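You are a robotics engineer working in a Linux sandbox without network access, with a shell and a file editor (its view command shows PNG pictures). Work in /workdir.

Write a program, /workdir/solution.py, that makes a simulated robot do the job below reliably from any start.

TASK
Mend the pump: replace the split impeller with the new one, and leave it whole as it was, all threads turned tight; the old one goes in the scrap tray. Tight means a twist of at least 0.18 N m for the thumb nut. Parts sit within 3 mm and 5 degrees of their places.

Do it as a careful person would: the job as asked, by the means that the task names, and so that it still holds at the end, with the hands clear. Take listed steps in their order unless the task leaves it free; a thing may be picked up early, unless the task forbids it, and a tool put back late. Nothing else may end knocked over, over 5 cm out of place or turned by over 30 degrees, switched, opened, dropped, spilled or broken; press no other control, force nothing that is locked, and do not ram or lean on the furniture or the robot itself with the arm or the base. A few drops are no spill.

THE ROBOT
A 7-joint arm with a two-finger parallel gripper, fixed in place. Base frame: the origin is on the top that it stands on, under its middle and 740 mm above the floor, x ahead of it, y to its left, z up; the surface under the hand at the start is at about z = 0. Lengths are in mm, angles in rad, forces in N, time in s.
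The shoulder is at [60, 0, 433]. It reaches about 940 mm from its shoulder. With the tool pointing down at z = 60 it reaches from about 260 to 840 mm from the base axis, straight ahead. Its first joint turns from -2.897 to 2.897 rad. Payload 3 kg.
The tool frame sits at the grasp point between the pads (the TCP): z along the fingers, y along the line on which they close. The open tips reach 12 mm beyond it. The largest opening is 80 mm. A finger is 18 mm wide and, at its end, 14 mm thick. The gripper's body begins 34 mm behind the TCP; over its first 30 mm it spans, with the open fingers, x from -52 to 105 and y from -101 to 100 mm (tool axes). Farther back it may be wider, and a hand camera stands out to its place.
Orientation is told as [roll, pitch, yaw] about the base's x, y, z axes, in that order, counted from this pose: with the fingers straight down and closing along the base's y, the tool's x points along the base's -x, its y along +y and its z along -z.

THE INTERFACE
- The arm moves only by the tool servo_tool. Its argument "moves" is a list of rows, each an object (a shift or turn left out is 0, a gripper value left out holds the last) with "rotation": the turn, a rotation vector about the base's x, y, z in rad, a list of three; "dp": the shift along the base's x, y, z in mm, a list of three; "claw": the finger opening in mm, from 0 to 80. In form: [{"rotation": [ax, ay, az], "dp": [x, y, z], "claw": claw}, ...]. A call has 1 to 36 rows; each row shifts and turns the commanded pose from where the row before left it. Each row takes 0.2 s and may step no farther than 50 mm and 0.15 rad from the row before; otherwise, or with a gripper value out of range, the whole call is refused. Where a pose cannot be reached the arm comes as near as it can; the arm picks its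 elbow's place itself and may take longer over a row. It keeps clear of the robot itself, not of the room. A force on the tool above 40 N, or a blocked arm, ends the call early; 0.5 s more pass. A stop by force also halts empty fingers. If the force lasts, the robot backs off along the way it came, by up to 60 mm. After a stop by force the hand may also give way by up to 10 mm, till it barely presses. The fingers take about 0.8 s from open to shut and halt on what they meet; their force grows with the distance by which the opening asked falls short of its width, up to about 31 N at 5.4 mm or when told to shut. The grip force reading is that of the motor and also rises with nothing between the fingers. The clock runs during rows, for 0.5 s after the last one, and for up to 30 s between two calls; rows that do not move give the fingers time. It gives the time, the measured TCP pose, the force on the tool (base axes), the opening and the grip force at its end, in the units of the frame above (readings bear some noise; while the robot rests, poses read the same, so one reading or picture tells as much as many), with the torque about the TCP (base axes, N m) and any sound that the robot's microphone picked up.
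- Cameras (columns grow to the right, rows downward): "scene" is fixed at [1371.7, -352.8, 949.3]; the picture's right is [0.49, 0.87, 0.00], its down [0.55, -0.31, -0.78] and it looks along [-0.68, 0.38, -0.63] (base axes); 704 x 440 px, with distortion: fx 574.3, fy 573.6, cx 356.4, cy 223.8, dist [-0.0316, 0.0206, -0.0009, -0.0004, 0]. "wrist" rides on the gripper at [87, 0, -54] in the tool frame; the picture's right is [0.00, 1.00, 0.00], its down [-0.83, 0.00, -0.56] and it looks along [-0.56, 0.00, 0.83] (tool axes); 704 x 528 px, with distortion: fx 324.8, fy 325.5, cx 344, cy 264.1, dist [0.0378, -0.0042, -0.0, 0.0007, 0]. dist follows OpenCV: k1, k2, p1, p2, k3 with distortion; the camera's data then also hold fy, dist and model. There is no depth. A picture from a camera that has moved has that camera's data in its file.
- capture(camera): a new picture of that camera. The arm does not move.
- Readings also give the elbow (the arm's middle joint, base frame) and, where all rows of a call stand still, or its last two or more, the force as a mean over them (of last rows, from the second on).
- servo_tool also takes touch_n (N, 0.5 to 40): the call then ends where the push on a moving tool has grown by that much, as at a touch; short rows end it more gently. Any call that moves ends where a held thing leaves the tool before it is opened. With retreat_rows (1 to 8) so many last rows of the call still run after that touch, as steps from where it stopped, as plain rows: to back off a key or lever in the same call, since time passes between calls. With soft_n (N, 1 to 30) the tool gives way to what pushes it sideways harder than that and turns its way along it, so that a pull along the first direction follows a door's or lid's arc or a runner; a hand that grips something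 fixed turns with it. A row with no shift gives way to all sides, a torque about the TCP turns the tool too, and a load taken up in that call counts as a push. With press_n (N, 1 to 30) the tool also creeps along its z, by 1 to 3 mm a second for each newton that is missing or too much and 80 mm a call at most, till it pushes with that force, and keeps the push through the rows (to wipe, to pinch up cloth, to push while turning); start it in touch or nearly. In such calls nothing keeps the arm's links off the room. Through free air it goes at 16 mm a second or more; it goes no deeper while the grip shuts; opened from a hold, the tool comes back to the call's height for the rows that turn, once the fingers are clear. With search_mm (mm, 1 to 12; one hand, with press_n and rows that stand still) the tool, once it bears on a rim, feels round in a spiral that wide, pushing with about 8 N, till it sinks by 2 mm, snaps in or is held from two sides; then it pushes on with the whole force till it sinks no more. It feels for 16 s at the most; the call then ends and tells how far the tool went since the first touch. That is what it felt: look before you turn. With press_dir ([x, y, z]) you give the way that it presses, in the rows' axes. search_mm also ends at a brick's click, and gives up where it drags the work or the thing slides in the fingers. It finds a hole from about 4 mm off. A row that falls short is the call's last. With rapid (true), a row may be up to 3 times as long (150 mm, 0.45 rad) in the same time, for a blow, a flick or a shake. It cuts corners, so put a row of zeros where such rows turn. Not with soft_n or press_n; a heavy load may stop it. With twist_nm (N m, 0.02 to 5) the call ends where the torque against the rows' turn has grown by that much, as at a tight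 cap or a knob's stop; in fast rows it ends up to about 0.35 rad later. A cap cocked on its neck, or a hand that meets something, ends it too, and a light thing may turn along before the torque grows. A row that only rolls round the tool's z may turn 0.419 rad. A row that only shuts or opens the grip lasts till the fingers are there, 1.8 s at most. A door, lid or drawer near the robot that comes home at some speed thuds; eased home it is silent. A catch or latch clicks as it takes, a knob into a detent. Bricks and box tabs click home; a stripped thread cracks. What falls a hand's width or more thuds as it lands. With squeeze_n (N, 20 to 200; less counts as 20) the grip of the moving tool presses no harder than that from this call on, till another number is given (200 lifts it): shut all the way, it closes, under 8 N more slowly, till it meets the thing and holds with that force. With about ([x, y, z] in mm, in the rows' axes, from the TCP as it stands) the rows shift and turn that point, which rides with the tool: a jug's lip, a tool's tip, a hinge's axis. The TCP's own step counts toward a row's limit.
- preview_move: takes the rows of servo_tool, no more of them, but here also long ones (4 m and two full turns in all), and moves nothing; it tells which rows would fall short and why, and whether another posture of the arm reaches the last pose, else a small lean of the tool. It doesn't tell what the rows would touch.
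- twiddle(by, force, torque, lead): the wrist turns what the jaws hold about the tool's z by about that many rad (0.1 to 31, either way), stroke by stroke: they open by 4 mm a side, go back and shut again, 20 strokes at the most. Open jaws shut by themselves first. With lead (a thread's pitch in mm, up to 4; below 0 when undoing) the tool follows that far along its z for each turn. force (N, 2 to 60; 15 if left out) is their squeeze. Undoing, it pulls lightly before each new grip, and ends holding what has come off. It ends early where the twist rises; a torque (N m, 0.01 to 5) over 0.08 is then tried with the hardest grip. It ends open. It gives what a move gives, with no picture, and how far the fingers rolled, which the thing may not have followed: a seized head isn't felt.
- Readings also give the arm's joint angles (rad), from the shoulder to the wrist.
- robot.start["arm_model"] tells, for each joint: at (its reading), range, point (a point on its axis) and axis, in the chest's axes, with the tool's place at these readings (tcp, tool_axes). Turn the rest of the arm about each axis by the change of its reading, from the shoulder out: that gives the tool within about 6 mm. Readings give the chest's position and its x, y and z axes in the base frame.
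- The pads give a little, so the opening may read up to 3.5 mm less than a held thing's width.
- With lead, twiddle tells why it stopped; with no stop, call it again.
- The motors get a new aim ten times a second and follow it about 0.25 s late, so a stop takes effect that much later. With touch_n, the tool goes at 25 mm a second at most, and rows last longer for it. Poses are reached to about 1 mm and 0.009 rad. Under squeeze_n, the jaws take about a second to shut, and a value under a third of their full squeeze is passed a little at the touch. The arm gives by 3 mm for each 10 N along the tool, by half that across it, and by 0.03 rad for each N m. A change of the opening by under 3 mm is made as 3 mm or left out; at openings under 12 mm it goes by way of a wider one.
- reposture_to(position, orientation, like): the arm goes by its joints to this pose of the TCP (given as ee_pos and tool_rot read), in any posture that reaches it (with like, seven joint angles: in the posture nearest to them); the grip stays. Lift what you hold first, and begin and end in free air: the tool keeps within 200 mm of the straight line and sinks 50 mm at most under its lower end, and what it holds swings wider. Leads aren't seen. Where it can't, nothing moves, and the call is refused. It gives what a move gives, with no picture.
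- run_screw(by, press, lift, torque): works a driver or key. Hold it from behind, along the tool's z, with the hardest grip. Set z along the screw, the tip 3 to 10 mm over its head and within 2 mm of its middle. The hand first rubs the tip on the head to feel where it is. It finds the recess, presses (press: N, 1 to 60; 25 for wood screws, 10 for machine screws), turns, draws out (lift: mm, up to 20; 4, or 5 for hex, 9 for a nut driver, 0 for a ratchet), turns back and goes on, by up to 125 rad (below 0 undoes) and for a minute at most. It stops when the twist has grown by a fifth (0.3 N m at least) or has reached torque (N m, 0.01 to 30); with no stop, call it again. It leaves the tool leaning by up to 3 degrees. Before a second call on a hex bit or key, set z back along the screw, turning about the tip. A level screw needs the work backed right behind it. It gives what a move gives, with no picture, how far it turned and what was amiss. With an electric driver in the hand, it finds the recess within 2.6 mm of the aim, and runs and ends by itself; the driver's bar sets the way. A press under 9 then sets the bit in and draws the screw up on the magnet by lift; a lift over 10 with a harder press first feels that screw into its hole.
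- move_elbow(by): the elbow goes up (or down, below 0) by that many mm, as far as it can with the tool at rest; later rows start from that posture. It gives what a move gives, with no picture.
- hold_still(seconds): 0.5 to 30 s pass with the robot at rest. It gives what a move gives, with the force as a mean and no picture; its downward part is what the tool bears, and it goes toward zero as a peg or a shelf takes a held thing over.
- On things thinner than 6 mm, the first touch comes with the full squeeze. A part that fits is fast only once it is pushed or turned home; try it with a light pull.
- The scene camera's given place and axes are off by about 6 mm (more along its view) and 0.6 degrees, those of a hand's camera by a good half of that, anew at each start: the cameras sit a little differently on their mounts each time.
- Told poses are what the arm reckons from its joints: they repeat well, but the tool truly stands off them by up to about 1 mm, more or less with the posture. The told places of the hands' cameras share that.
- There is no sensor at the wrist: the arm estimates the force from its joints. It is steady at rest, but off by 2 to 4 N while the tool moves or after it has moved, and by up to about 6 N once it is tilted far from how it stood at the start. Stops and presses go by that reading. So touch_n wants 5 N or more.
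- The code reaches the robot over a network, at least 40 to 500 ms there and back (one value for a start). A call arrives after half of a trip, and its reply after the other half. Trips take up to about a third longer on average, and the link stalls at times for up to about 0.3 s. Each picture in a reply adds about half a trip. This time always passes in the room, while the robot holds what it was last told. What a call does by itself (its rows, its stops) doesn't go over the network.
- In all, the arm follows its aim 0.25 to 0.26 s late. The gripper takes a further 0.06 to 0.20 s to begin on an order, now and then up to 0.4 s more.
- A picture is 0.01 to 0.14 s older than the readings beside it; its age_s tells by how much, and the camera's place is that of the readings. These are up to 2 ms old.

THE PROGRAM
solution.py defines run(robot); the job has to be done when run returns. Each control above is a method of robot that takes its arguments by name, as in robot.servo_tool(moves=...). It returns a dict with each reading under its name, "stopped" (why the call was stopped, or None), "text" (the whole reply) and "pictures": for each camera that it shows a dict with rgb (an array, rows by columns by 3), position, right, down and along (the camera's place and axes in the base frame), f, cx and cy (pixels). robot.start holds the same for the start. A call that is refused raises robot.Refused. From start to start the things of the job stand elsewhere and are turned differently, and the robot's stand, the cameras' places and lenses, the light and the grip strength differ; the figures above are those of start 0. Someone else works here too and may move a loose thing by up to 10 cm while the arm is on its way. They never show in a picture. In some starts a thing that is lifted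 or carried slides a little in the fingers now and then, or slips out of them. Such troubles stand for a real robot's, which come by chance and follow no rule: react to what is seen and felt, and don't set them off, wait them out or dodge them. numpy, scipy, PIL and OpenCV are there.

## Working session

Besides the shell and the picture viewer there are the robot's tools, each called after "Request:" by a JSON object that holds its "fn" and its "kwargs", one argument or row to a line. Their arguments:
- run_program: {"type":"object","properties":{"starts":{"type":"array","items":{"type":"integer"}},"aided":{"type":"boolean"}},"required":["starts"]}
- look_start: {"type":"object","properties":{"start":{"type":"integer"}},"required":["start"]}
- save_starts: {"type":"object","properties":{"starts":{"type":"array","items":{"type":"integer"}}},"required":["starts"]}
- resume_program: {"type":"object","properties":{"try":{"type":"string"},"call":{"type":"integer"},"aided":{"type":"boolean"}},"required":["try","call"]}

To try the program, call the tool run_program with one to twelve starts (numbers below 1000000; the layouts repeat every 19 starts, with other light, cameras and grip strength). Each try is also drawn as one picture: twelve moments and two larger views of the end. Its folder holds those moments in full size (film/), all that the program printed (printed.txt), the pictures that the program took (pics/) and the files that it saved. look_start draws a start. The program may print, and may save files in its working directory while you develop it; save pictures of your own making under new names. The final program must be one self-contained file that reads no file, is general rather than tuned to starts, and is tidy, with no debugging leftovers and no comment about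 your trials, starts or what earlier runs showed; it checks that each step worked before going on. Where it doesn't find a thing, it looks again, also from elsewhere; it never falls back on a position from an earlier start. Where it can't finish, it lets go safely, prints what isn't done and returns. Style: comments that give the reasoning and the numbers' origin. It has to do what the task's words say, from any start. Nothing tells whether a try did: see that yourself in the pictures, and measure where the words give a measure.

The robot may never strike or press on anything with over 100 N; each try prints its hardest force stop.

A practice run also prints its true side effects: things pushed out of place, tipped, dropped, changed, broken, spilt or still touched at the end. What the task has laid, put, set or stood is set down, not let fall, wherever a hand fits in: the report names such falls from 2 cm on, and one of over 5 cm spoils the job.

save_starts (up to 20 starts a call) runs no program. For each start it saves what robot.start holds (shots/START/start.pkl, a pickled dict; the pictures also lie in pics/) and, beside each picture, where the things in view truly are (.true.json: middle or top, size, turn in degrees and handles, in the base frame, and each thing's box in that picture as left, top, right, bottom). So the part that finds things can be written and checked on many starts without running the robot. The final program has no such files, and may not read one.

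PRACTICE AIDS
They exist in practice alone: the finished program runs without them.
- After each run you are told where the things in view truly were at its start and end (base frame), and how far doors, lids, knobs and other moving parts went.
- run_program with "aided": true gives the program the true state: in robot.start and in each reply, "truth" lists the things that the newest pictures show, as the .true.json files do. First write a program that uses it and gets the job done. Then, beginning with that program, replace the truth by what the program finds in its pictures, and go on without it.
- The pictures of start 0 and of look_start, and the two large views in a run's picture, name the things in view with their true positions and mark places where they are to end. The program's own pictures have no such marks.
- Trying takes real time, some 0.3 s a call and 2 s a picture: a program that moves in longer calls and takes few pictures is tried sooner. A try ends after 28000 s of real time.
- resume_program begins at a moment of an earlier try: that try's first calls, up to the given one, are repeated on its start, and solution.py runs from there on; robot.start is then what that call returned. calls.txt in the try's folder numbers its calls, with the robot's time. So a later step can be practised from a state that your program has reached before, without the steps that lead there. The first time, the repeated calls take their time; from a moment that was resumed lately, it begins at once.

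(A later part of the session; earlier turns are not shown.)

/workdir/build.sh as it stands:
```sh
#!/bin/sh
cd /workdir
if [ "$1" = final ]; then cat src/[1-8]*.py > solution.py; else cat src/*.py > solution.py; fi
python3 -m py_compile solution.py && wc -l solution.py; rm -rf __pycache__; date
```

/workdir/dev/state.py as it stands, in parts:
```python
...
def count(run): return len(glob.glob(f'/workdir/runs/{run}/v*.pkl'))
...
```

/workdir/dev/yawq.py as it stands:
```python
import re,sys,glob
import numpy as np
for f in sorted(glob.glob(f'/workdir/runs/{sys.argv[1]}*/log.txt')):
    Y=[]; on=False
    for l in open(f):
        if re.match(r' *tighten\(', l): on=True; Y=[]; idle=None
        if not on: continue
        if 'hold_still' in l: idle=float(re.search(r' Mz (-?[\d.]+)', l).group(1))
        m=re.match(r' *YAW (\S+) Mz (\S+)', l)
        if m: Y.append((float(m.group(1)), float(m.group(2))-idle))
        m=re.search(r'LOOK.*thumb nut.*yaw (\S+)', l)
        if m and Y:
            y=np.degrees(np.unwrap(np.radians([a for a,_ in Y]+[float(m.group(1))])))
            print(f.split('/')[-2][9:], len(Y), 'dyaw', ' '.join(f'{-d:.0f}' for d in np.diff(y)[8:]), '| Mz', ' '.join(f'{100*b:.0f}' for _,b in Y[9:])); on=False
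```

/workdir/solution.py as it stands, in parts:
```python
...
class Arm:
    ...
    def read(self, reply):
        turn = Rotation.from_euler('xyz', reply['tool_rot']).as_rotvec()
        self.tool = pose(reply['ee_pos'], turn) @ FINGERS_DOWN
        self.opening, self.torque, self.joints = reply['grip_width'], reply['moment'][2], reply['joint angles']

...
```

```bash
cd /workdir && python3 dev/torq2.py 04 ; python3 dev/yawq.py 04 | cut -c1-200 | head -40
```

```text
[0.01 0.   0.02 0.02 0.01 0.01 0.01 0.02 0.02 0.02 0.03 0.02 0.02 0.05 0.08 0.13 0.15 0.22 0.29 0.35 0.41 0.37 0.35 0.36 0.35 0.35]
[0.09 0.1  0.1  0.1  0.09 0.1  0.09 0.1  0.1  0.09 0.1  0.1  0.1  0.1  0.1  0.12 0.1  0.13 0.13 0.12 0.15 0.13 0.12 0.15 0.14 0.14]
[0.24 0.25 0.25 0.25 0.25 0.25 0.26 0.28 0.28 0.28 0.28 0.28 0.29 0.29 0.29 0.3  0.3  0.3  0.3  0.31 0.31 0.32 0.32 0.32 0.32 0.32 0.32 0.32 0.33 0.33 0.33 0.33 0.33 0.33 0.34 0.34 0.34 0.34 0.34
 0.34 0.34 0.34 0.35 0.35 0.35 0.35 0.35 0.35 0.35 0.35 0.35 0.35 0.35 0.36 0.36 0.36 0.36 0.36 0.36 0.36 0.36 0.37 0.37 0.37 0.37 0.37 0.38 0.38 0.39 0.39 0.39 0.39 0.39 0.39 0.39 0.4  0.4  0.4
 0.41 0.41 0.42 0.42 0.46 0.48 0.53]
224 28 dyaw 8 9 9 8 9 9 8 8 9 8 7 6 6 5 2 -0 2 1 -0 -0 | Mz 17 11 11 11 -7 -3 -3 13 20 27 17 23 29 42 44 25 43 22 25
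224 28 dyaw 9 8 9 9 8 9 8 9 8 8 8 7 -0 1 1 -0 -0 1 -0 -0 | Mz -10 14 10 2 9 -9 16 27 29 20 39 43 29 40 59 24 25 25 0
225 28 dyaw 9 8 8 9 9 8 8 9 8 8 8 7 7 6 2 -0 1 1 -0 -0 | Mz 10 5 27 23 9 25 11 9 36 23 12 53 45 55 54 41 53 31 42
225 28 dyaw 8 9 8 9 9 8 9 8 9 8 8 8 3 1 -0 1 -0 -0 1 -0 | Mz 4 3 21 5 8 14 8 31 19 37 35 54 26 41 69 27 28 57 41
226 28 dyaw 9 8 9 8 9 8 9 9 8 9 8 7 -0 5 5 1 -0 2 -0 -0 | Mz 6 10 1 -6 4 -4 14 16 16 22 36 42 24 37 52 29 21 28 17
226 28 dyaw 9 8 9 8 9 9 8 9 8 9 7 7 5 7 6 -0 -0 2 -0 -0 | Mz 15 2 8 12 8 10 12 11 13 38 22 36 49 75 40 53 54 60 34
227 28 dyaw 9 8 9 8 9 8 9 9 8 9 8 8 4 2 -0 2 1 -0 1 -0 | Mz 9 6 21 14 4 7 33 33 16 12 40 35 39 41 30 52 53 36 52
227 28 dyaw 9 9 8 9 8 8 9 9 8 5 5 7 6 3 -0 -0 1 -0 1 -0 | Mz -20 -8 -6 -10 -3 -2 2 14 19 5 5 42 35 25 23 24 22 4 17
228 28 dyaw 9 8 9 9 9 8 8 9 8 9 8 4 1 4 5 1 -0 1 1 -0 | Mz 2 9 8 15 -17 7 13 11 14 -2 37 41 41 46 50 42 29 33 19
228 28 dyaw 9 8 9 8 9 8 9 8 8 4 5 7 6 5 -0 -0 2 -0 -0 -0 | Mz 31 14 11 17 21 20 20 20 29 37 43 42 53 54 38 49 57 31 54
229 28 dyaw 8 8 9 8 9 9 8 9 8 8 8 7 5 6 2 -0 2 1 -0 -0 | Mz -1 6 8 1 -8 10 9 11 11 0 33 47 55 56 16 25 36 32 23
229 28 dyaw 8 9 8 9 9 8 9 8 9 8 7 7 5 -0 -0 2 -0 -0 -0 -0 | Mz 4 0 3 5 10 13 16 -3 29 25 48 32 42 28 46 22 8 42 41
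230 28 dyaw 8 9 9 8 9 8 9 9 8 9 8 8 7 3 -0 1 1 -0 1 -0 | Mz -2 -9 0 -1 -2 3 11 11 5 31 29 42 32 45 25 38 25 17 42
230 28 dyaw 9 8 9 9 8 9 9 8 9 8 8 7 5 -0 -0 2 -0 -0 1 -0 | Mz 4 13 5 11 15 12 21 12 13 32 52 40 38 18 49 50 27 44 37
232 28 dyaw 9 9 8 9 9 8 9 8 9 8 8 9 6 1 1 4 -0 1 2 -0 | Mz -4 -4 0 -1 1 -5 1 -9 6 26 15 28 20 20 30 38 28 32 21
232 28 dyaw 9 9 8 9 8 9 8 9 8 6 5 6 6 5 -0 1 1 -0 -0 -0 | Mz 13 16 14 25 23 18 14 30 32 33 46 47 58 58 41 49 49 41 50
233 28 dyaw 9 8 9 8 9 9 8 9 8 8 9 8 7 6 6 6 3 1 -0 -0 | Mz 0 -1 -3 10 8 2 10 -6 12 -3 15 34 36 42 53 46 37 33 52
233 28 dyaw 8 9 9 8 9 8 9 8 9 9 8 8 7 6 6 -0 1 2 -0 -0 | Mz -5 10 -4 3 -7 -6 -1 1 16 9 25 48 34 52 54 39 42 42 25
234 28 dyaw 8 9 8 9 8 9 9 8 9 8 9 8 5 -0 4 4 1 -0 2 -0 | Mz 0 -4 -13 -16 -4 -7 1 -14 16 23 20 39 46 19 22 29 30 52 48
234 28 dyaw 9 8 9 9 9 8 8 9 9 8 8 8 4 1 -0 2 -0 -0 -0 -0 | Mz 2 -8 -14 -4 -5 -3 0 15 7 30 39 46 35 18 51 30 16 38 22
235 28 dyaw 9 9 9 8 9 8 9 9 8 8 9 8 5 -0 -0 4 -0 -0 2 -0 | Mz 3 -1 -9 0 -20 1 -5 -1 -1 14 18 23 34 10 20 43 17 26 36
235 28 dyaw 8 8 9 9 8 9 8 8 8 5 6 6 6 -0 -0 3 -0 -0 1 -0 | Mz 1 5 11 6 1 6 25 24 6 27 37 52 42 29 33 41 25 38 47
236 28 dyaw 9 8 9 9 8 9 9 8 9 8 8 1 3 5 6 -0 -0 3 -0 -0 | Mz 4 -3 1 -2 -4 3 -2 2 11 20 26 28 35 30 46 35 22 52 22
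236 28 dyaw 8 9 9 8 9 8 9 8 8 6 6 6 6 -0 1 2 -0 -0 1 -0 | Mz 18 1 -1 -15 -7 6 6 16 16 19 31 38 46 27 48 41 32 32 51
239 28 dyaw 8 9 9 8 9 8 9 9 8 9 8 9 8 7 3 1 5 2 -0 -0 | Mz 3 0 0 -11 -4 -2 4 -5 6 10 11 15 20 53 21 31 41 50 31
239 28 dyaw 8 9 9 8 8 9 8 9 8 7 6 6 7 5 1 -0 1 -0 -0 -0 | Mz -6 -1 -2 6 2 0 2 7 9 14 32 44 52 41 32 39 44 25 40
240 28 dyaw 9 8 9 9 8 9 8 9 8 9 8 5 1 4 6 3 -0 1 -0 -0 | Mz -5 -11 -4 0 -7 4 -6 -9 9 4 12 27 16 29 34 34 11 23 28
240 28 dyaw 8 9 9 8 9 8 9 8 8 4 2 6 6 2 -0 1 -0 -0 2 -0 | Mz -2 5 9 -3 12 12 18 24 17 19 47 37 37 40 27 51 47 37 43
241 28 dyaw 8 9 8 9 8 9 8 9 8 9 8 8 6 1 -0 2 1 -0 1 -0 | Mz 4 2 -8 -9 3 0 0 7 -2 8 29 18 46 24 22 35 27 35 29
241 28 dyaw 8 9 9 8 9 8 9 8 9 8 7 1 -0 5 6 -0 -0 1 -0 -0 | Mz -8 2 -9 -7 1 5 6 8 17 34 31 21 36 53 46 22 31 38 9
242 28 dyaw 8 9 8 9 9 8 9 8 8 9 8 5 1 4 6 1 -0 2 -0 -0 | Mz 11 5 -9 0 2 4 -6 13 20 14 35 27 26 47 41 35 39 60 24
242 28 dyaw 8 8 9 9 8 9 8 8 9 8 8 7 7 7 6 -0 -0 1 1 -0 | Mz 4 2 -3 5 6 -7 15 17 5 7 1 22 29 46 28 15 39 39 25
243 28 dyaw 8 9 8 9 9 8 8 9 8 9 7 7 6 6 1 -0 2 1 -0 -0 | Mz -7 -17 0 -5 2 4 7 16 18 16 30 37 48 49 20 30 38 30 33
243 28 dyaw 8 9 9 9 8 8 9 9 8 9 8 8 7 7 -0 -0 3 -0 -0 -0 | Mz 5 4 6 3 5 5 8 17 -2 25 19 14 43 64 35 30 54 39 34
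244 28 dyaw 8 9 8 9 9 8 9 8 9 8 8 9 2 -0 5 5 -0 -0 2 -0 | Mz 2 8 0 -12 -5 -13 -5 -14 7 20 15 45 26 28 46 28 29 28 26
244 28 dyaw 9 9 8 9 9 8 8 9 9 7 3 1 6 6 -0 -0 2 -0 -0 -0 | Mz 5 -7 10 -3 2 18 1 16 9 24 26 15 50 63 37 42 61 30 24
245 28 dyaw 9 8 9 8 9 9 9 8 9 8 8 9 5 1 -0 3 -0 -0 2 -0 | Mz 0 9 1 5 -10 18 14 23 5 29 30 43 61 27 37 36 25 42 45
245 28 dyaw 9 9 8 9 8 9 9 8 9 7 1 -0 5 5 -0 -0 2 1 -0 -0 | Mz 10 8 17 27 -4 15 33 35 19 37 14 36 51 56 11 41 62 23 46
247 28 dyaw 9 9 8 9 8 9 9 8 9 8 8 4 4 5 5 -0 -0 3 -0 -0 | Mz 25 8 18 17 31 19 20 15 26 32 33 32 60 71 55 42 46 50 39
247 28 dyaw 8 9 9 8 9 8 9 8 9 8 9 8 6 6 5 -0 1 -0 -0 -0 | Mz -6 -12 -12 -4 -5 4 0 9 4 3 18 32 44 35 23 5 45 37 27
```

```bash
cd /workdir && f=$(grep -l "till the pads slip on the knob" src/*.py) && python3 - "$f" <<'EOF'
import sys
p = sys.argv[1]; s = open(p).read()
old = "till the pads slip on the knob, at about 0.4 N m,\n"
new = "till the pads slip on the knob, at 0.25 to 0.45 N m,\n"
assert s.count(old) == 1
open(p, 'w').write(s.replace(old, new))
EOF
./build.sh final && diff final_v9.py solution.py; awk 'length > 120' solution.py | wc -l; cp solution.py final_v10.py; grep -n "open(\|pickle\|truth" solution.py
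```

```text
1808 solution.py
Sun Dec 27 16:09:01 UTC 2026
1671c1671
<         From the seat on, the torque rises by 0.4 N m a rad till the pads slip on the knob, at about 0.4 N m,
---
>         From the seat on, the torque rises by 0.4 N m a rad till the pads slip on the knob, at 0.25 to 0.45 N m,
0
```

Request:
{"fn": "run_program", "kwargs": {
  "starts": [1048,1049,1050,1051,1052,1053,1054,1055,1056,1057]
}}

```text
start 1048: the program ran to its end; ended at 857 s after 388 calls; force stops 0; side effects: none; picture: runs/056_start1048/film.png
truly, at the start (base frame, mm): new impeller middle [83.0, 553.0, 11.0], turned -170.0 degrees; pump chamber middle [150.0, 496.0, 83.0], turned 45.0 degrees; inlet cover middle [145.0, 491.0, 106.0], turned 45.0 degrees; thumb nut middle [145.0, 531.0, 118.0], turned 45.0 degrees; thumb nut middle [145.0, 451.0, 118.0], turned 45.0 degrees; scrap tray top [221.0, 657.0, 4.0], turned 91.0 degrees; purple cotton reel middle [449.0, 442.0, 28.0], turned 44.0 degrees; scrap tray middle [221.0, 657.0, 15.0], turned 91.0 degrees; green cotton reel middle [251.0, 131.0, 28.0], turned 42.0 degrees
truly, at the end (base frame, mm): new impeller middle [145.0, 491.0, 84.0], turned 166.0 degrees; pump chamber middle [150.0, 497.0, 83.0], turned 45.0 degrees; inlet cover middle [145.0, 492.0, 106.0], turned 45.0 degrees; thumb nut middle [145.0, 531.0, 118.0], turned -76.0 degrees; thumb nut middle [145.0, 451.0, 118.0], turned -110.0 degrees; split impeller middle [221.0, 660.0, 15.0], turned 40.0 degrees; scrap tray top [221.0, 657.0, 4.0], turned 91.0 degrees; scrap tray middle [221.0, 657.0, 15.0], turned 91.0 degrees; pump leaflet middle [-8.0, 741.0, 133.0], turned 53.0 degrees; purple cotton reel middle [449.0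, 442.0, 28.0], turned 44.0 degrees
A thumb nut is tight, at 0.44 N m.
A thumb nut is tight, at 0.44 N m.
The pump is mended.

start 1049: the program ran to its end; ended at 971 s after 446 calls; force stops 0; side effects: none; picture: runs/056_start1049/film.png
truly, at the start (base frame, mm): new impeller middle [255.0, 562.0, 11.0], turned -81.0 degrees; pump chamber middle [185.0, 461.0, 83.0], turned 45.0 degrees; inlet cover middle [180.0, 456.0, 106.0], turned 45.0 degrees; thumb nut middle [180.0, 496.0, 118.0], turned 45.0 degrees; thumb nut middle [180.0, 416.0, 118.0], turned 45.0 degrees; scrap tray top [373.0, 506.0, 4.0], turned 91.0 degrees; pump leaflet middle [75.0, 655.0, 133.0], turned 60.0 degrees
truly, at the end (base frame, mm): new impeller middle [181.0, 456.0, 84.0], turned -75.0 degrees; pump chamber middle [185.0, 461.0, 83.0], turned 45.0 degrees; inlet cover middle [180.0, 456.0, 106.0], turned 45.0 degrees; thumb nut middle [180.0, 496.0, 118.0], turned -137.0 degrees; thumb nut middle [180.0, 416.0, 118.0], turned -130.0 degrees; split impeller middle [374.0, 506.0, 15.0], turned 20.0 degrees; scrap tray top [373.0, 506.0, 4.0], turned 91.0 degrees; pump leaflet middle [75.0, 655.0, 133.0], turned 60.0 degrees; scrap tray middle [373.0, 506.0, 15.0], turned 91.0 degrees; purple cotton reel middle [484.0, 407.0, 28.0], turned 44.0 degrees
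Trying again, because the chamber clings to the cover.
Trying again, because the pump chamber is not between the fingers.
Trying again, because the pump chamber is not between the fingers.
A thumb nut is tight, at 0.23 N m.
A thumb nut is tight, at 0.40 N m.
The pump is mended.

start 1050: the program ran to its end; ended at 907 s after 387 calls; force stops 0; side effects: none; picture: runs/056_start1050/film.png
truly, at the start (base frame, mm): new impeller middle [456.0, 304.0, 11.0], turned -102.0 degrees; pump chamber middle [362.0, 426.0, 83.0], turned 45.0 degrees; inlet cover middle [357.0, 421.0, 106.0], turned 45.0 degrees; thumb nut middle [357.0, 461.0, 118.0], turned 45.0 degrees; thumb nut middle [357.0, 381.0, 118.0], turned 45.0 degrees; scrap tray top [619.0, 549.0, 4.0], turned -124.0 degrees; green cotton reel middle [463.0, 60.0, 28.0], turned 42.0 degrees; purple cotton reel middle [661.0, 371.0, 28.0], turned 44.0 degrees
truly, at the end (base frame, mm): new impeller middle [357.0, 421.0, 84.0], turned -75.0 degrees; pump chamber middle [362.0, 425.0, 83.0], turned 45.0 degrees; inlet cover middle [358.0, 421.0, 106.0], turned 45.0 degrees; thumb nut middle [357.0, 461.0, 118.0], turned -24.0 degrees; thumb nut middle [357.0, 381.0, 118.0], turned -64.0 degrees; split impeller middle [611.0, 536.0, 15.0], turned 79.0 degrees; scrap tray top [619.0, 549.0, 4.0], turned -124.0 degrees; pump leaflet middle [139.0, 503.0, 133.0], turned 57.0 degrees; purple cotton reel middle [661.0, 371.0, 28.0], turned 44.0 degrees; scrap tray middle [619.0, 549.0, 15.0], turned -124.0 degrees
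Trying again, because the pump chamber is not between the fingers.
A thumb nut is tight, at 0.58 N m.
A thumb nut is tight, at 0.49 N m.
The pump is mended.

start 1051: the program ran to its end; ended at 1060 s after 437 calls; force stops 0; side effects: none; picture: runs/056_start1051/film.png
truly, at the start (base frame, mm): new impeller middle [787.0, 40.0, 11.0], turned 151.0 degrees; pump chamber middle [557.0, 145.0, 83.0], turned 0.0 degrees; inlet cover middle [550.0, 145.0, 106.0], turned 0.0 degrees; thumb nut middle [578.0, 173.0, 118.0], turned 0.0 degrees; thumb nut middle [522.0, 116.0, 118.0], turned 0.0 degrees; split impeller middle [550.0, 145.0, 84.0], turned 0.0 degrees; scrap tray top [719.0, 212.0, 4.0], turned 110.0 degrees; green cotton reel middle [370.0, -185.0, 28.0], turned -3.0 degrees
truly, at the end (base frame, mm): new impeller middle [550.0, 145.0, 84.0], turned -179.0 degrees; pump chamber middle [557.0, 145.0, 83.0], turned 0.0 degrees; inlet cover middle [550.0, 145.0, 106.0], turned 0.0 degrees; thumb nut middle [578.0, 173.0, 118.0], turned -105.0 degrees; thumb nut middle [522.0, 116.0, 118.0], turned -130.0 degrees; split impeller middle [719.0, 212.0, 15.0], turned 19.0 degrees; scrap tray top [719.0, 212.0, 4.0], turned 110.0 degrees; scrap tray middle [719.0, 212.0, 15.0], turned 110.0 degrees; pump leaflet middle [640.0, 438.0, 133.0], turned 5.0 degrees; purple cotton reel middle [730.0, -105.0, 28.0], turned -1.0 degrees
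Trying again, because the chamber clings to the cover.
Trying again, because the chamber clings to the cover.
Trying again, because the chamber clings to the cover.
A thumb nut is tight, at 0.24 N m.
A thumb nut is tight, at 0.38 N m.
The pump is mended.

start 1052: the program ran to its end; ended at 950 s after 426 calls; force stops 1, the hardest at 40 N; side effects: none; picture: runs/056_start1052/film.png
truly, at the start (base frame, mm): new impeller middle [636.0, 106.0, 11.0], turned 77.0 degrees; pump chamber middle [507.0, 245.0, 83.0], turned 0.0 degrees; inlet cover middle [500.0, 245.0, 106.0], turned 0.0 degrees; thumb nut middle [528.0, 273.0, 118.0], turned 0.0 degrees; thumb nut middle [472.0, 217.0, 118.0], turned 0.0 degrees; split impeller middle [500.0, 245.0, 84.0], turned 0.0 degrees; scrap tray top [798.0, 188.0, 4.0], turned 29.0 degrees; pump leaflet middle [458.0, 515.0, 133.0], turned 5.0 degrees
truly, at the end (base frame, mm): new impeller middle [500.0, 245.0, 84.0], turned 61.0 degrees; pump chamber middle [507.0, 244.0, 83.0], turned 0.0 degrees; inlet cover middle [500.0, 244.0, 106.0], turned 0.0 degrees; thumb nut middle [528.0, 273.0, 118.0], turned -124.0 degrees; thumb nut middle [472.0, 217.0, 118.0], turned -146.0 degrees; split impeller middle [798.0, 189.0, 15.0], turned -61.0 degrees; scrap tray top [798.0, 188.0, 4.0], turned 29.0 degrees; pump leaflet middle [458.0, 515.0, 133.0], turned 5.0 degrees; purple cotton reel middle [680.0, -5.0, 28.0], turned -1.0 degrees; scrap tray middle [798.0, 188.0, 15.0], turned 29.0 degrees
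Trying again, because the chamber clings to the cover.
Trying again, because the chamber clings to the cover.
A thumb nut is tight, at 0.38 N m.
A thumb nut is tight, at 0.39 N m.
The pump is mended.

start 1053: the program ran to its end; ended at 931 s after 391 calls; force stops 0; side effects: none; picture: runs/056_start1053/film.png
truly, at the start (base frame, mm): new impeller middle [482.0, 300.0, 11.0], turned 132.0 degrees; pump chamber middle [507.0, 195.0, 83.0], turned 0.0 degrees; inlet cover middle [500.0, 195.0, 106.0], turned 0.0 degrees; thumb nut middle [528.0, 223.0, 118.0], turned 0.0 degrees; thumb nut middle [472.0, 167.0, 118.0], turned 0.0 degrees; scrap tray top [683.0, 250.0, 4.0], turned -99.0 degrees; purple cotton reel middle [680.0, -55.0, 28.0], turned -1.0 degrees; green cotton reel middle [320.0, -135.0, 28.0], turned -3.0 degrees
truly, at the end (base frame, mm): new impeller middle [500.0, 195.0, 84.0], turned 120.0 degrees; pump chamber middle [507.0, 195.0, 83.0], turned 0.0 degrees; inlet cover middle [500.0, 195.0, 106.0], turned 0.0 degrees; thumb nut middle [528.0, 223.0, 118.0], turned -94.0 degrees; thumb nut middle [472.0, 167.0, 118.0], turned -148.0 degrees; split impeller middle [681.0, 251.0, 15.0], turned 0.0 degrees; scrap tray top [683.0, 250.0, 4.0], turned -99.0 degrees; pump leaflet middle [429.0, 446.0, 133.0], turned 2.0 degrees; scrap tray middle [683.0, 250.0, 15.0], turned -99.0 degrees; purple cotton reel middle [680.0, -55.0, 28.0], turned -1.0 degrees
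A thumb nut is tight, at 0.23 N m.
A thumb nut is tight, at 0.28 N m.
The pump is mended.

start 1054: the program ran to its end; ended at 885 s after 417 calls; force stops 0; side effects: none; picture: runs/056_start1054/film.png
truly, at the start (base frame, mm): new impeller middle [426.0, 78.0, 11.0], turned 46.0 degrees; pump chamber middle [457.0, 195.0, 83.0], turned 0.0 degrees; inlet cover middle [450.0, 195.0, 106.0], turned 0.0 degrees; thumb nut middle [478.0, 223.0, 118.0], turned 0.0 degrees; thumb nut middle [422.0, 167.0, 118.0], turned 0.0 degrees; scrap tray top [598.0, 120.0, 4.0], turned 91.0 degrees; purple cotton reel middle [630.0, -55.0, 28.0], turned -1.0 degrees; green cotton reel middle [270.0, -135.0, 28.0], turned -3.0 degrees; scrap tray middle [598.0, 120.0, 15.0], turned 91.0 degrees
truly, at the end (base frame, mm): new impeller middle [451.0, 195.0, 84.0], turned 61.0 degrees; pump chamber middle [457.0, 195.0, 83.0], turned 0.0 degrees; inlet cover middle [451.0, 195.0, 106.0], turned 0.0 degrees; thumb nut middle [478.0, 223.0, 118.0], turned 171.0 degrees; thumb nut middle [422.0, 167.0, 118.0], turned 51.0 degrees; split impeller middle [597.0, 119.0, 15.0], turned -20.0 degrees; scrap tray top [598.0, 120.0, 4.0], turned 91.0 degrees; scrap tray middle [598.0, 120.0, 15.0], turned 91.0 degrees; pump leaflet middle [419.0, 457.0, 133.0], turned -10.0 degrees; purple cotton reel middle [630.0, -55.0, 28.0], turned -1.0 degrees
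Trying again, because the arm did not get where it was sent (stopped in row 10: the held thing left the tool; the commanded pose is now the measured one).
A thumb nut is tight, at 0.28 N m.
Trying again, because the arm did not get where it was sent (stopped in row 15: the held thing left the tool; the commanded pose is now the measured one).
A thumb nut is tight, at 0.36 N m.
The pump is mended.

start 1055: the program ran to its end; ended at 758 s after 376 calls; force stops 0; side effects: none; picture: runs/056_start1055/film.png
truly, at the start (base frame, mm): new impeller middle [513.0, 268.0, 11.0], turned -40.0 degrees; pump chamber middle [507.0, 145.0, 83.0], turned 0.0 degrees; inlet cover middle [500.0, 145.0, 106.0], turned 0.0 degrees; thumb nut middle [528.0, 173.0, 118.0], turned 0.0 degrees; thumb nut middle [472.0, 117.0, 118.0], turned 0.0 degrees; split impeller middle [500.0, 145.0, 84.0], turned 0.0 degrees; scrap tray top [770.0, 21.0, 4.0], turned 162.0 degrees; purple cotton reel middle [680.0, -105.0, 28.0], turned -1.0 degrees; scrap tray middle [770.0, 21.0, 15.0], turned 162.0 degrees; green cotton reel middle [320.0, -185.0, 28.0], turned -3.0 degrees
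truly, at the end (base frame, mm): new impeller middle [500.0, 145.0, 84.0], turned -60.0 degrees; pump chamber middle [506.0, 144.0, 83.0], turned 0.0 degrees; inlet cover middle [500.0, 144.0, 106.0], turned 0.0 degrees; thumb nut middle [528.0, 173.0, 118.0], turned -102.0 degrees; thumb nut middle [472.0, 117.0, 118.0], turned -66.0 degrees; split impeller middle [768.0, 24.0, 15.0], turned -20.0 degrees; scrap tray top [770.0, 21.0, 4.0], turned 162.0 degrees; pump leaflet middle [502.0, 430.0, 133.0], turned -3.0 degrees; purple cotton reel middle [680.0, -105.0, 28.0], turned -1.0 degrees; scrap tray middle [770.0, 21.0, 15.0], turned 162.0 degrees
A thumb nut is tight, at 0.20 N m.
A thumb nut is tight, at 0.33 N m.
The pump is mended.

start 1056: the program ran to its end; ended at 742 s after 365 calls; force stops 0; side effects: none; picture: runs/056_start1056/film.png
truly, at the start (base frame, mm): new impeller middle [571.0, 55.0, 11.0], turned 77.0 degrees; pump chamber middle [457.0, 145.0, 83.0], turned 0.0 degrees; inlet cover middle [450.0, 145.0, 106.0], turned 0.0 degrees; thumb nut middle [478.0, 173.0, 118.0], turned 0.0 degrees; thumb nut middle [422.0, 117.0, 118.0], turned 0.0 degrees; split impeller middle [450.0, 145.0, 84.0], turned 0.0 degrees; scrap tray top [614.0, 205.0, 4.0], turned -59.0 degrees; purple cotton reel middle [630.0, -105.0, 28.0], turned -1.0 degrees; scrap tray middle [614.0, 205.0, 15.0], turned -59.0 degrees
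truly, at the end (base frame, mm): new impeller middle [450.0, 144.0, 84.0], turned 120.0 degrees; pump chamber middle [457.0, 145.0, 83.0], turned 0.0 degrees; inlet cover middle [451.0, 145.0, 106.0], turned 0.0 degrees; thumb nut middle [478.0, 173.0, 118.0], turned -115.0 degrees; thumb nut middle [422.0, 117.0, 118.0], turned -75.0 degrees; split impeller middle [616.0, 203.0, 15.0], turned 19.0 degrees; scrap tray top [614.0, 205.0, 4.0], turned -59.0 degrees; scrap tray middle [614.0, 205.0, 15.0], turned -59.0 degrees; pump leaflet middle [446.0, 460.0, 133.0], turned 1.0 degrees; purple cotton reel middle [630.0, -105.0, 28.0], turned -1.0 degrees
A thumb nut is tight, at 0.32 N m.
A thumb nut is tight, at 0.40 N m.
The pump is mended.

start 1057: the program ran to its end; ended at 897 s after 375 calls; force stops 0; side effects: none; picture: runs/056_start1057/film.png
truly, at the start (base frame, mm): new impeller middle [516.0, 199.0, 11.0], turned -76.0 degrees; pump chamber middle [457.0, 95.0, 83.0], turned 0.0 degrees; inlet cover middle [450.0, 95.0, 106.0], turned 0.0 degrees; thumb nut middle [478.0, 123.0, 118.0], turned 0.0 degrees; thumb nut middle [422.0, 67.0, 118.0], turned 0.0 degrees; scrap tray top [700.0, 155.0, 4.0], turned 0.0 degrees; pump leaflet middle [373.0, 379.0, 133.0], turned 9.0 degrees
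truly, at the end (base frame, mm): new impeller middle [450.0, 95.0, 84.0], turned -119.0 degrees; pump chamber middle [457.0, 95.0, 83.0], turned 0.0 degrees; inlet cover middle [450.0, 95.0, 106.0], turned 0.0 degrees; thumb nut middle [478.0, 123.0, 118.0], turned -109.0 degrees; thumb nut middle [422.0, 67.0, 118.0], turned -102.0 degrees; split impeller middle [699.0, 153.0, 15.0], turned 0.0 degrees; scrap tray top [700.0, 155.0, 4.0], turned 0.0 degrees; pump leaflet middle [373.0, 379.0, 133.0], turned 9.0 degrees; scrap tray middle [700.0, 155.0, 15.0], turned 0.0 degrees; purple cotton reel middle [630.0, -155.0, 28.0], turned -1.0 degrees
A thumb nut is tight, at 0.20 N m.
A thumb nut is tight, at 0.29 N m.
The pump is mended.
```

```bash
cd /workdir && cmp solution.py final_v10.py && cmp solution.py runs/056_start1057/solution.py && echo "same as tried"; for s in 1049 1050 1052 1054; do echo "== $s"; cat runs/056_start$s/printed.txt; grep -v "servo_tool$\|capture$" runs/056_start$s/calls.txt | cut -c1-200 | head -20; done; ls runs/056_start1052/pics | head -80 | tr '\n' ' '
```

```text
same as tried
== 1049
Trying again, because the chamber clings to the cover.
Trying again, because the pump chamber is not between the fingers.
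Trying again, because the pump chamber is not between the fingers.
A thumb nut is tight, at 0.23 N m.
A thumb nut is tight, at 0.40 N m.
The pump is mended.
310 716.6 s hold_still
384 852.5 s hold_still
== 1050
Trying again, because the pump chamber is not between the fingers.
A thumb nut is tight, at 0.58 N m.
A thumb nut is tight, at 0.49 N m.
The pump is mended.
250 616.7 s hold_still
325 772.5 s hold_still
== 1052
Trying again, because the chamber clings to the cover.
Trying again, because the chamber clings to the cover.
A thumb nut is tight, at 0.38 N m.
A thumb nut is tight, at 0.39 N m.
The pump is mended.
289 677.1 s hold_still
364 821.7 s hold_still
== 1054
Trying again, because the arm did not get where it was sent (stopped in row 10: the held thing left the tool; the commanded pose is now the measured one).
A thumb nut is tight, at 0.28 N m.
Trying again, because the arm did not get where it was sent (stopped in row 15: the held thing left the tool; the commanded pose is now the measured one).
A thumb nut is tight, at 0.36 N m.
The pump is mended.
100 277.9 s reposture_to
252 564.0 s hold_still
355 762.4 s hold_still
000_scene.json 000_scene.png 000_wrist.json 000_wrist.png 002_wrist.json 002_wrist.png 005_wrist.json 005_wrist.png 007_wrist.json 007_wrist.png 010_wrist.json 010_wrist.png 013_wrist.json 013_wrist.png 015_wrist.json 015_wrist.png 018_wrist.json 018_wrist.png 021_wrist.json 021_wrist.png 025_wrist.json 025_wrist.png 029_wrist.json 029_wrist.png 073_wrist.json 073_wrist.png 079_wrist.json 079_wrist.png 083_wrist.json 083_wrist.png 087_wrist.json 087_wrist.png 126_wrist.json 126_wrist.png 132_wrist.json 132_wrist.png 135_wrist.json 135_wrist.png 138_wrist.json 138_wrist.png 143_wrist.json 143_wrist.png 147_wrist.json 147_wrist.png 152_wrist.json 152_wrist.png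 154_wrist.json 154_wrist.png 156_wrist.json 156_wrist.png 158_wrist.json 158_wrist.png 162_wrist.json 162_wrist.png 165_wrist.json 165_wrist.png 169_wrist.json 169_wrist.png 173_wrist.json 173_wrist.png 178_wrist.json 178_wrist.png 180_wrist.json 180_wrist.png 182_wrist.json 182_wrist.png 185_wrist.json 185_wrist.png 189_wrist.json 189_wrist.png 194_wrist.json 194_wrist.png 198_wrist.json 198_wrist.png 201_wrist.json 201_wrist.png 207_wrist.json 207_wrist.png 210_wrist.json 210_wrist.png 
```

View /workdir/runs/056_start1052/film.png

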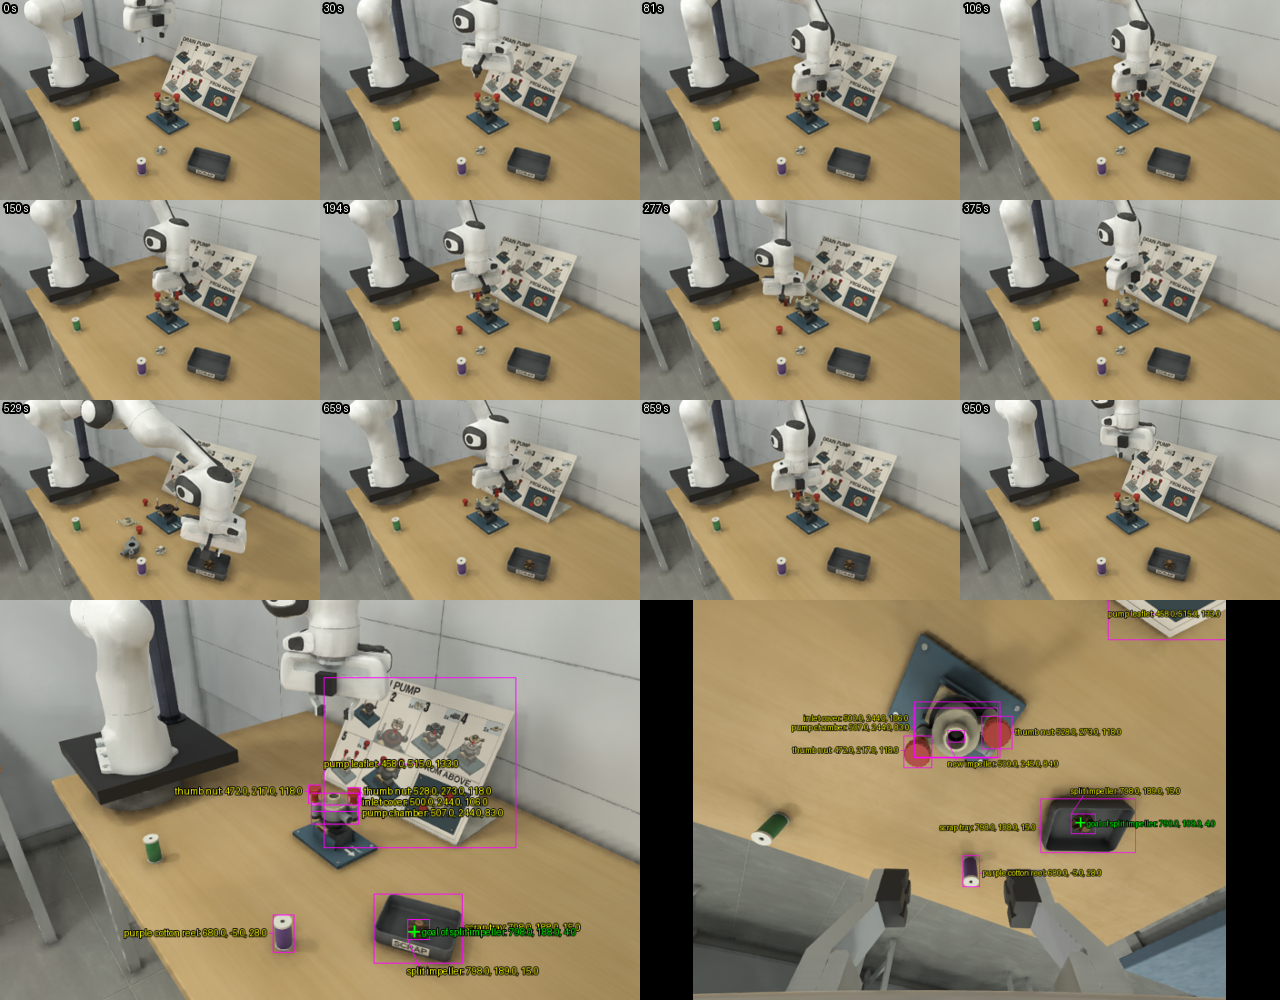

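View /workdir/runs/056_start1054/film.png

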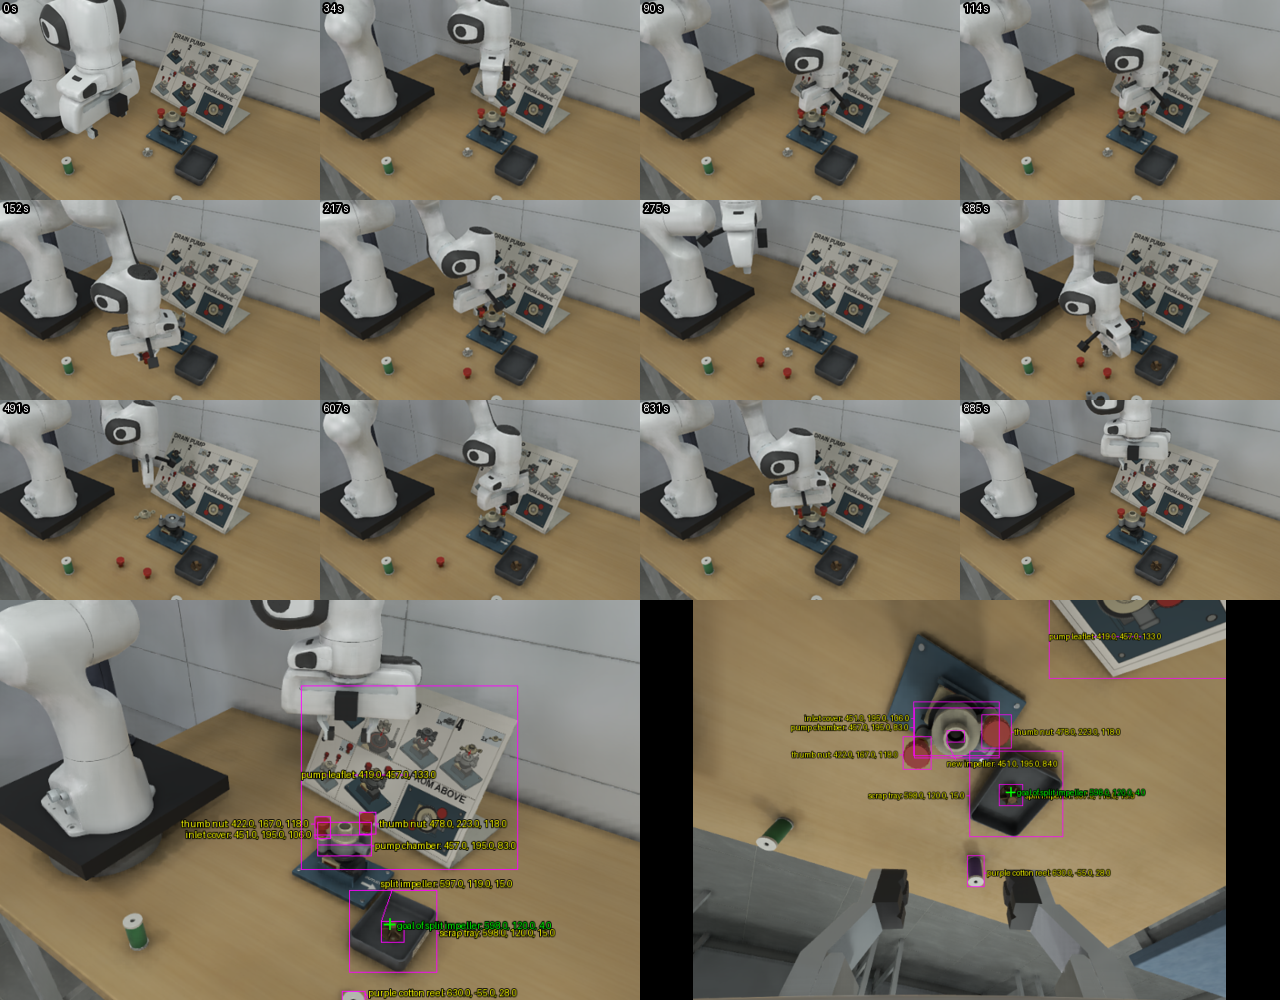

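```bash
cd /workdir && python3 - <<'EOF'
import glob, json, cv2, numpy as np, os
for s, lo, hi in ((1049, 110, 255), (1050, 95, 205)):
    fs = [f for f in sorted(glob.glob(f'runs/056_start{s}/pics/*_wrist.png')) if lo <= int(os.path.basename(f)[:3]) <= hi][:48]
    tiles = []
    for f in fs:
        im = cv2.resize(cv2.imread(f), (220, 165), interpolation=cv2.INTER_AREA)
        cv2.putText(im, os.path.basename(f)[:3], (3, 14), 0, .5, (0, 255, 255), 1); tiles.append(im)
    tiles += [tiles[0] * 0] * (-len(tiles) % 8)
    cv2.imwrite(f'dev/m{s}.png', np.vstack([np.hstack(tiles[k:k + 8]) for k in range(0, len(tiles), 8)]))
EOF
```

```text
(no output)
```

View /workdir/dev/m1049.png

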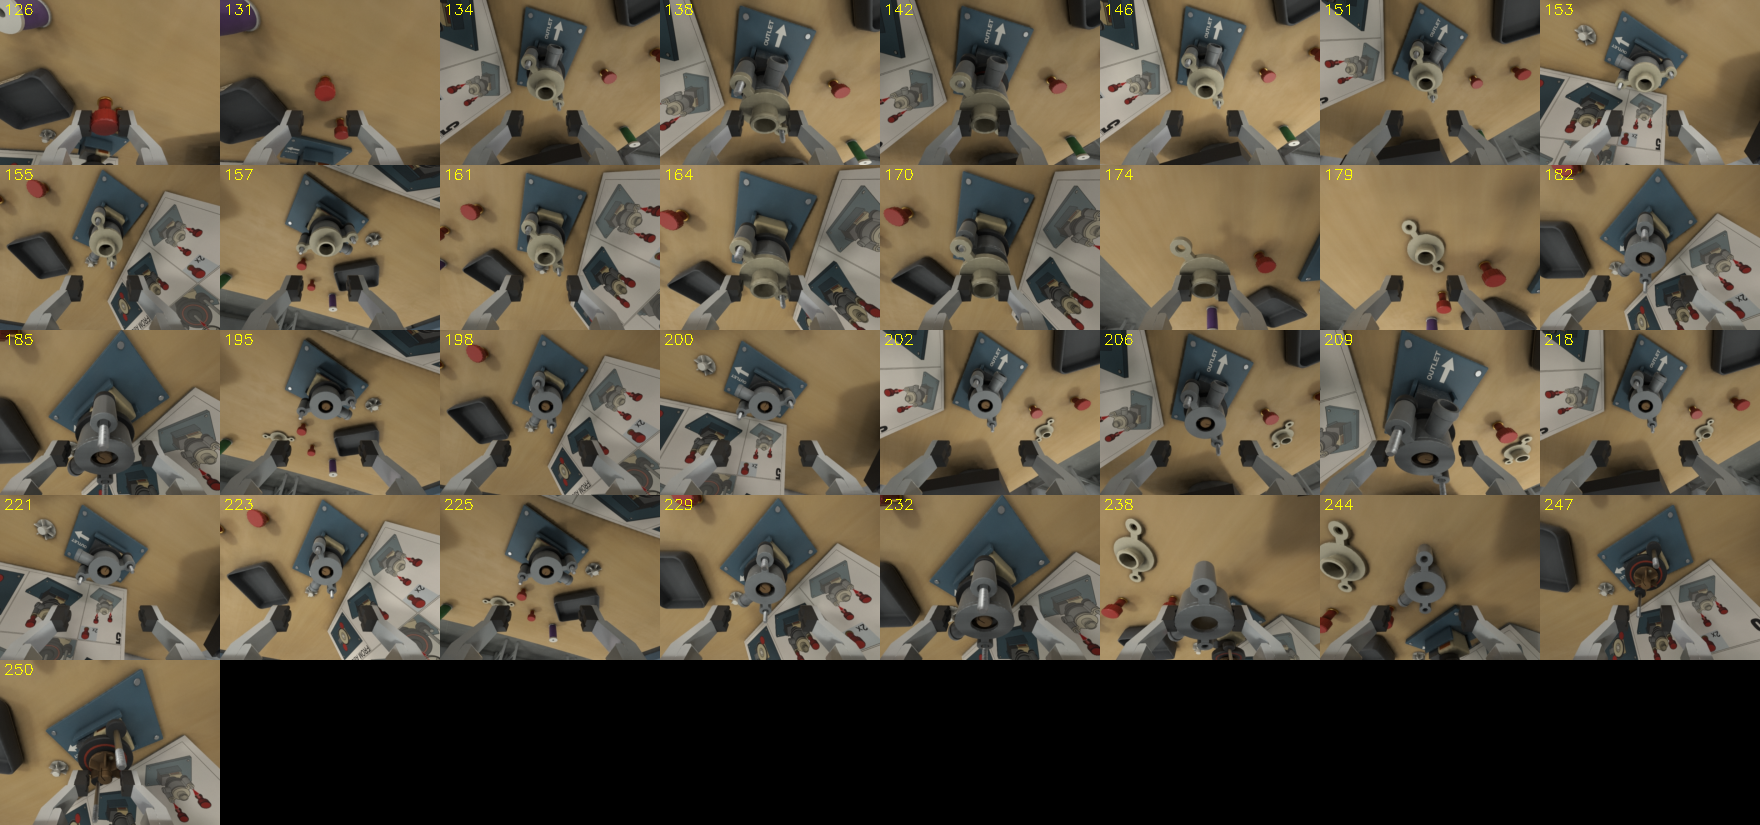

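View /workdir/dev/m1050.png

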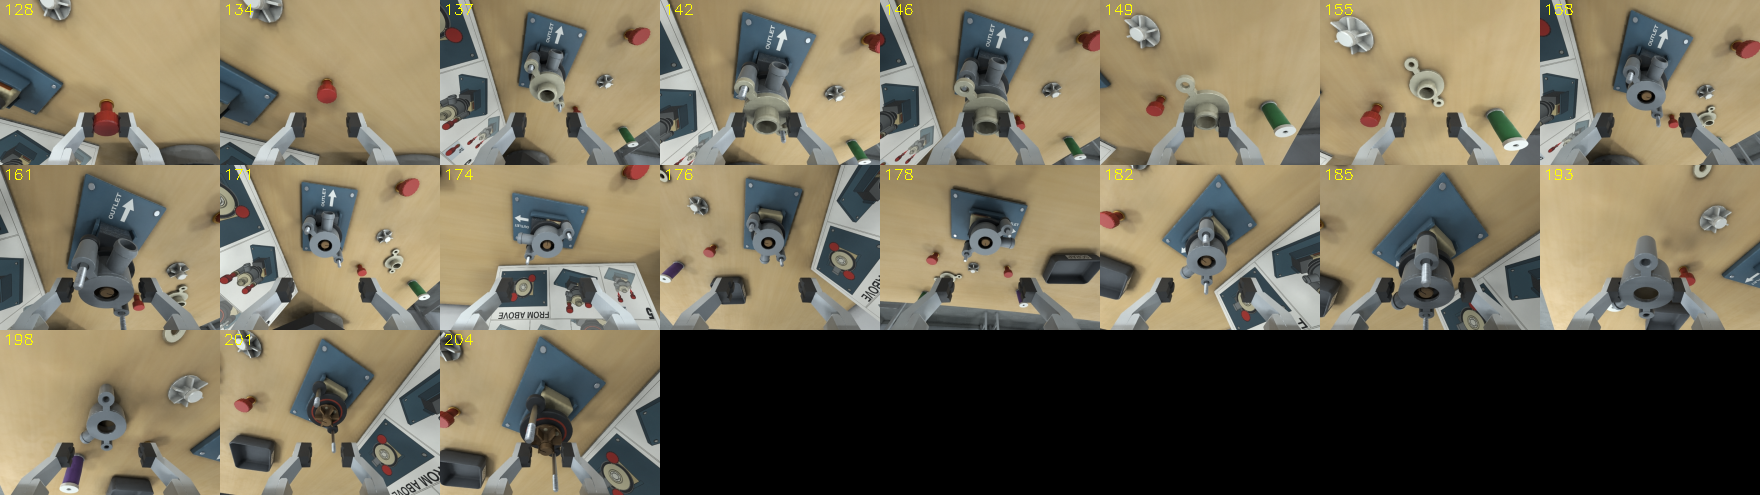

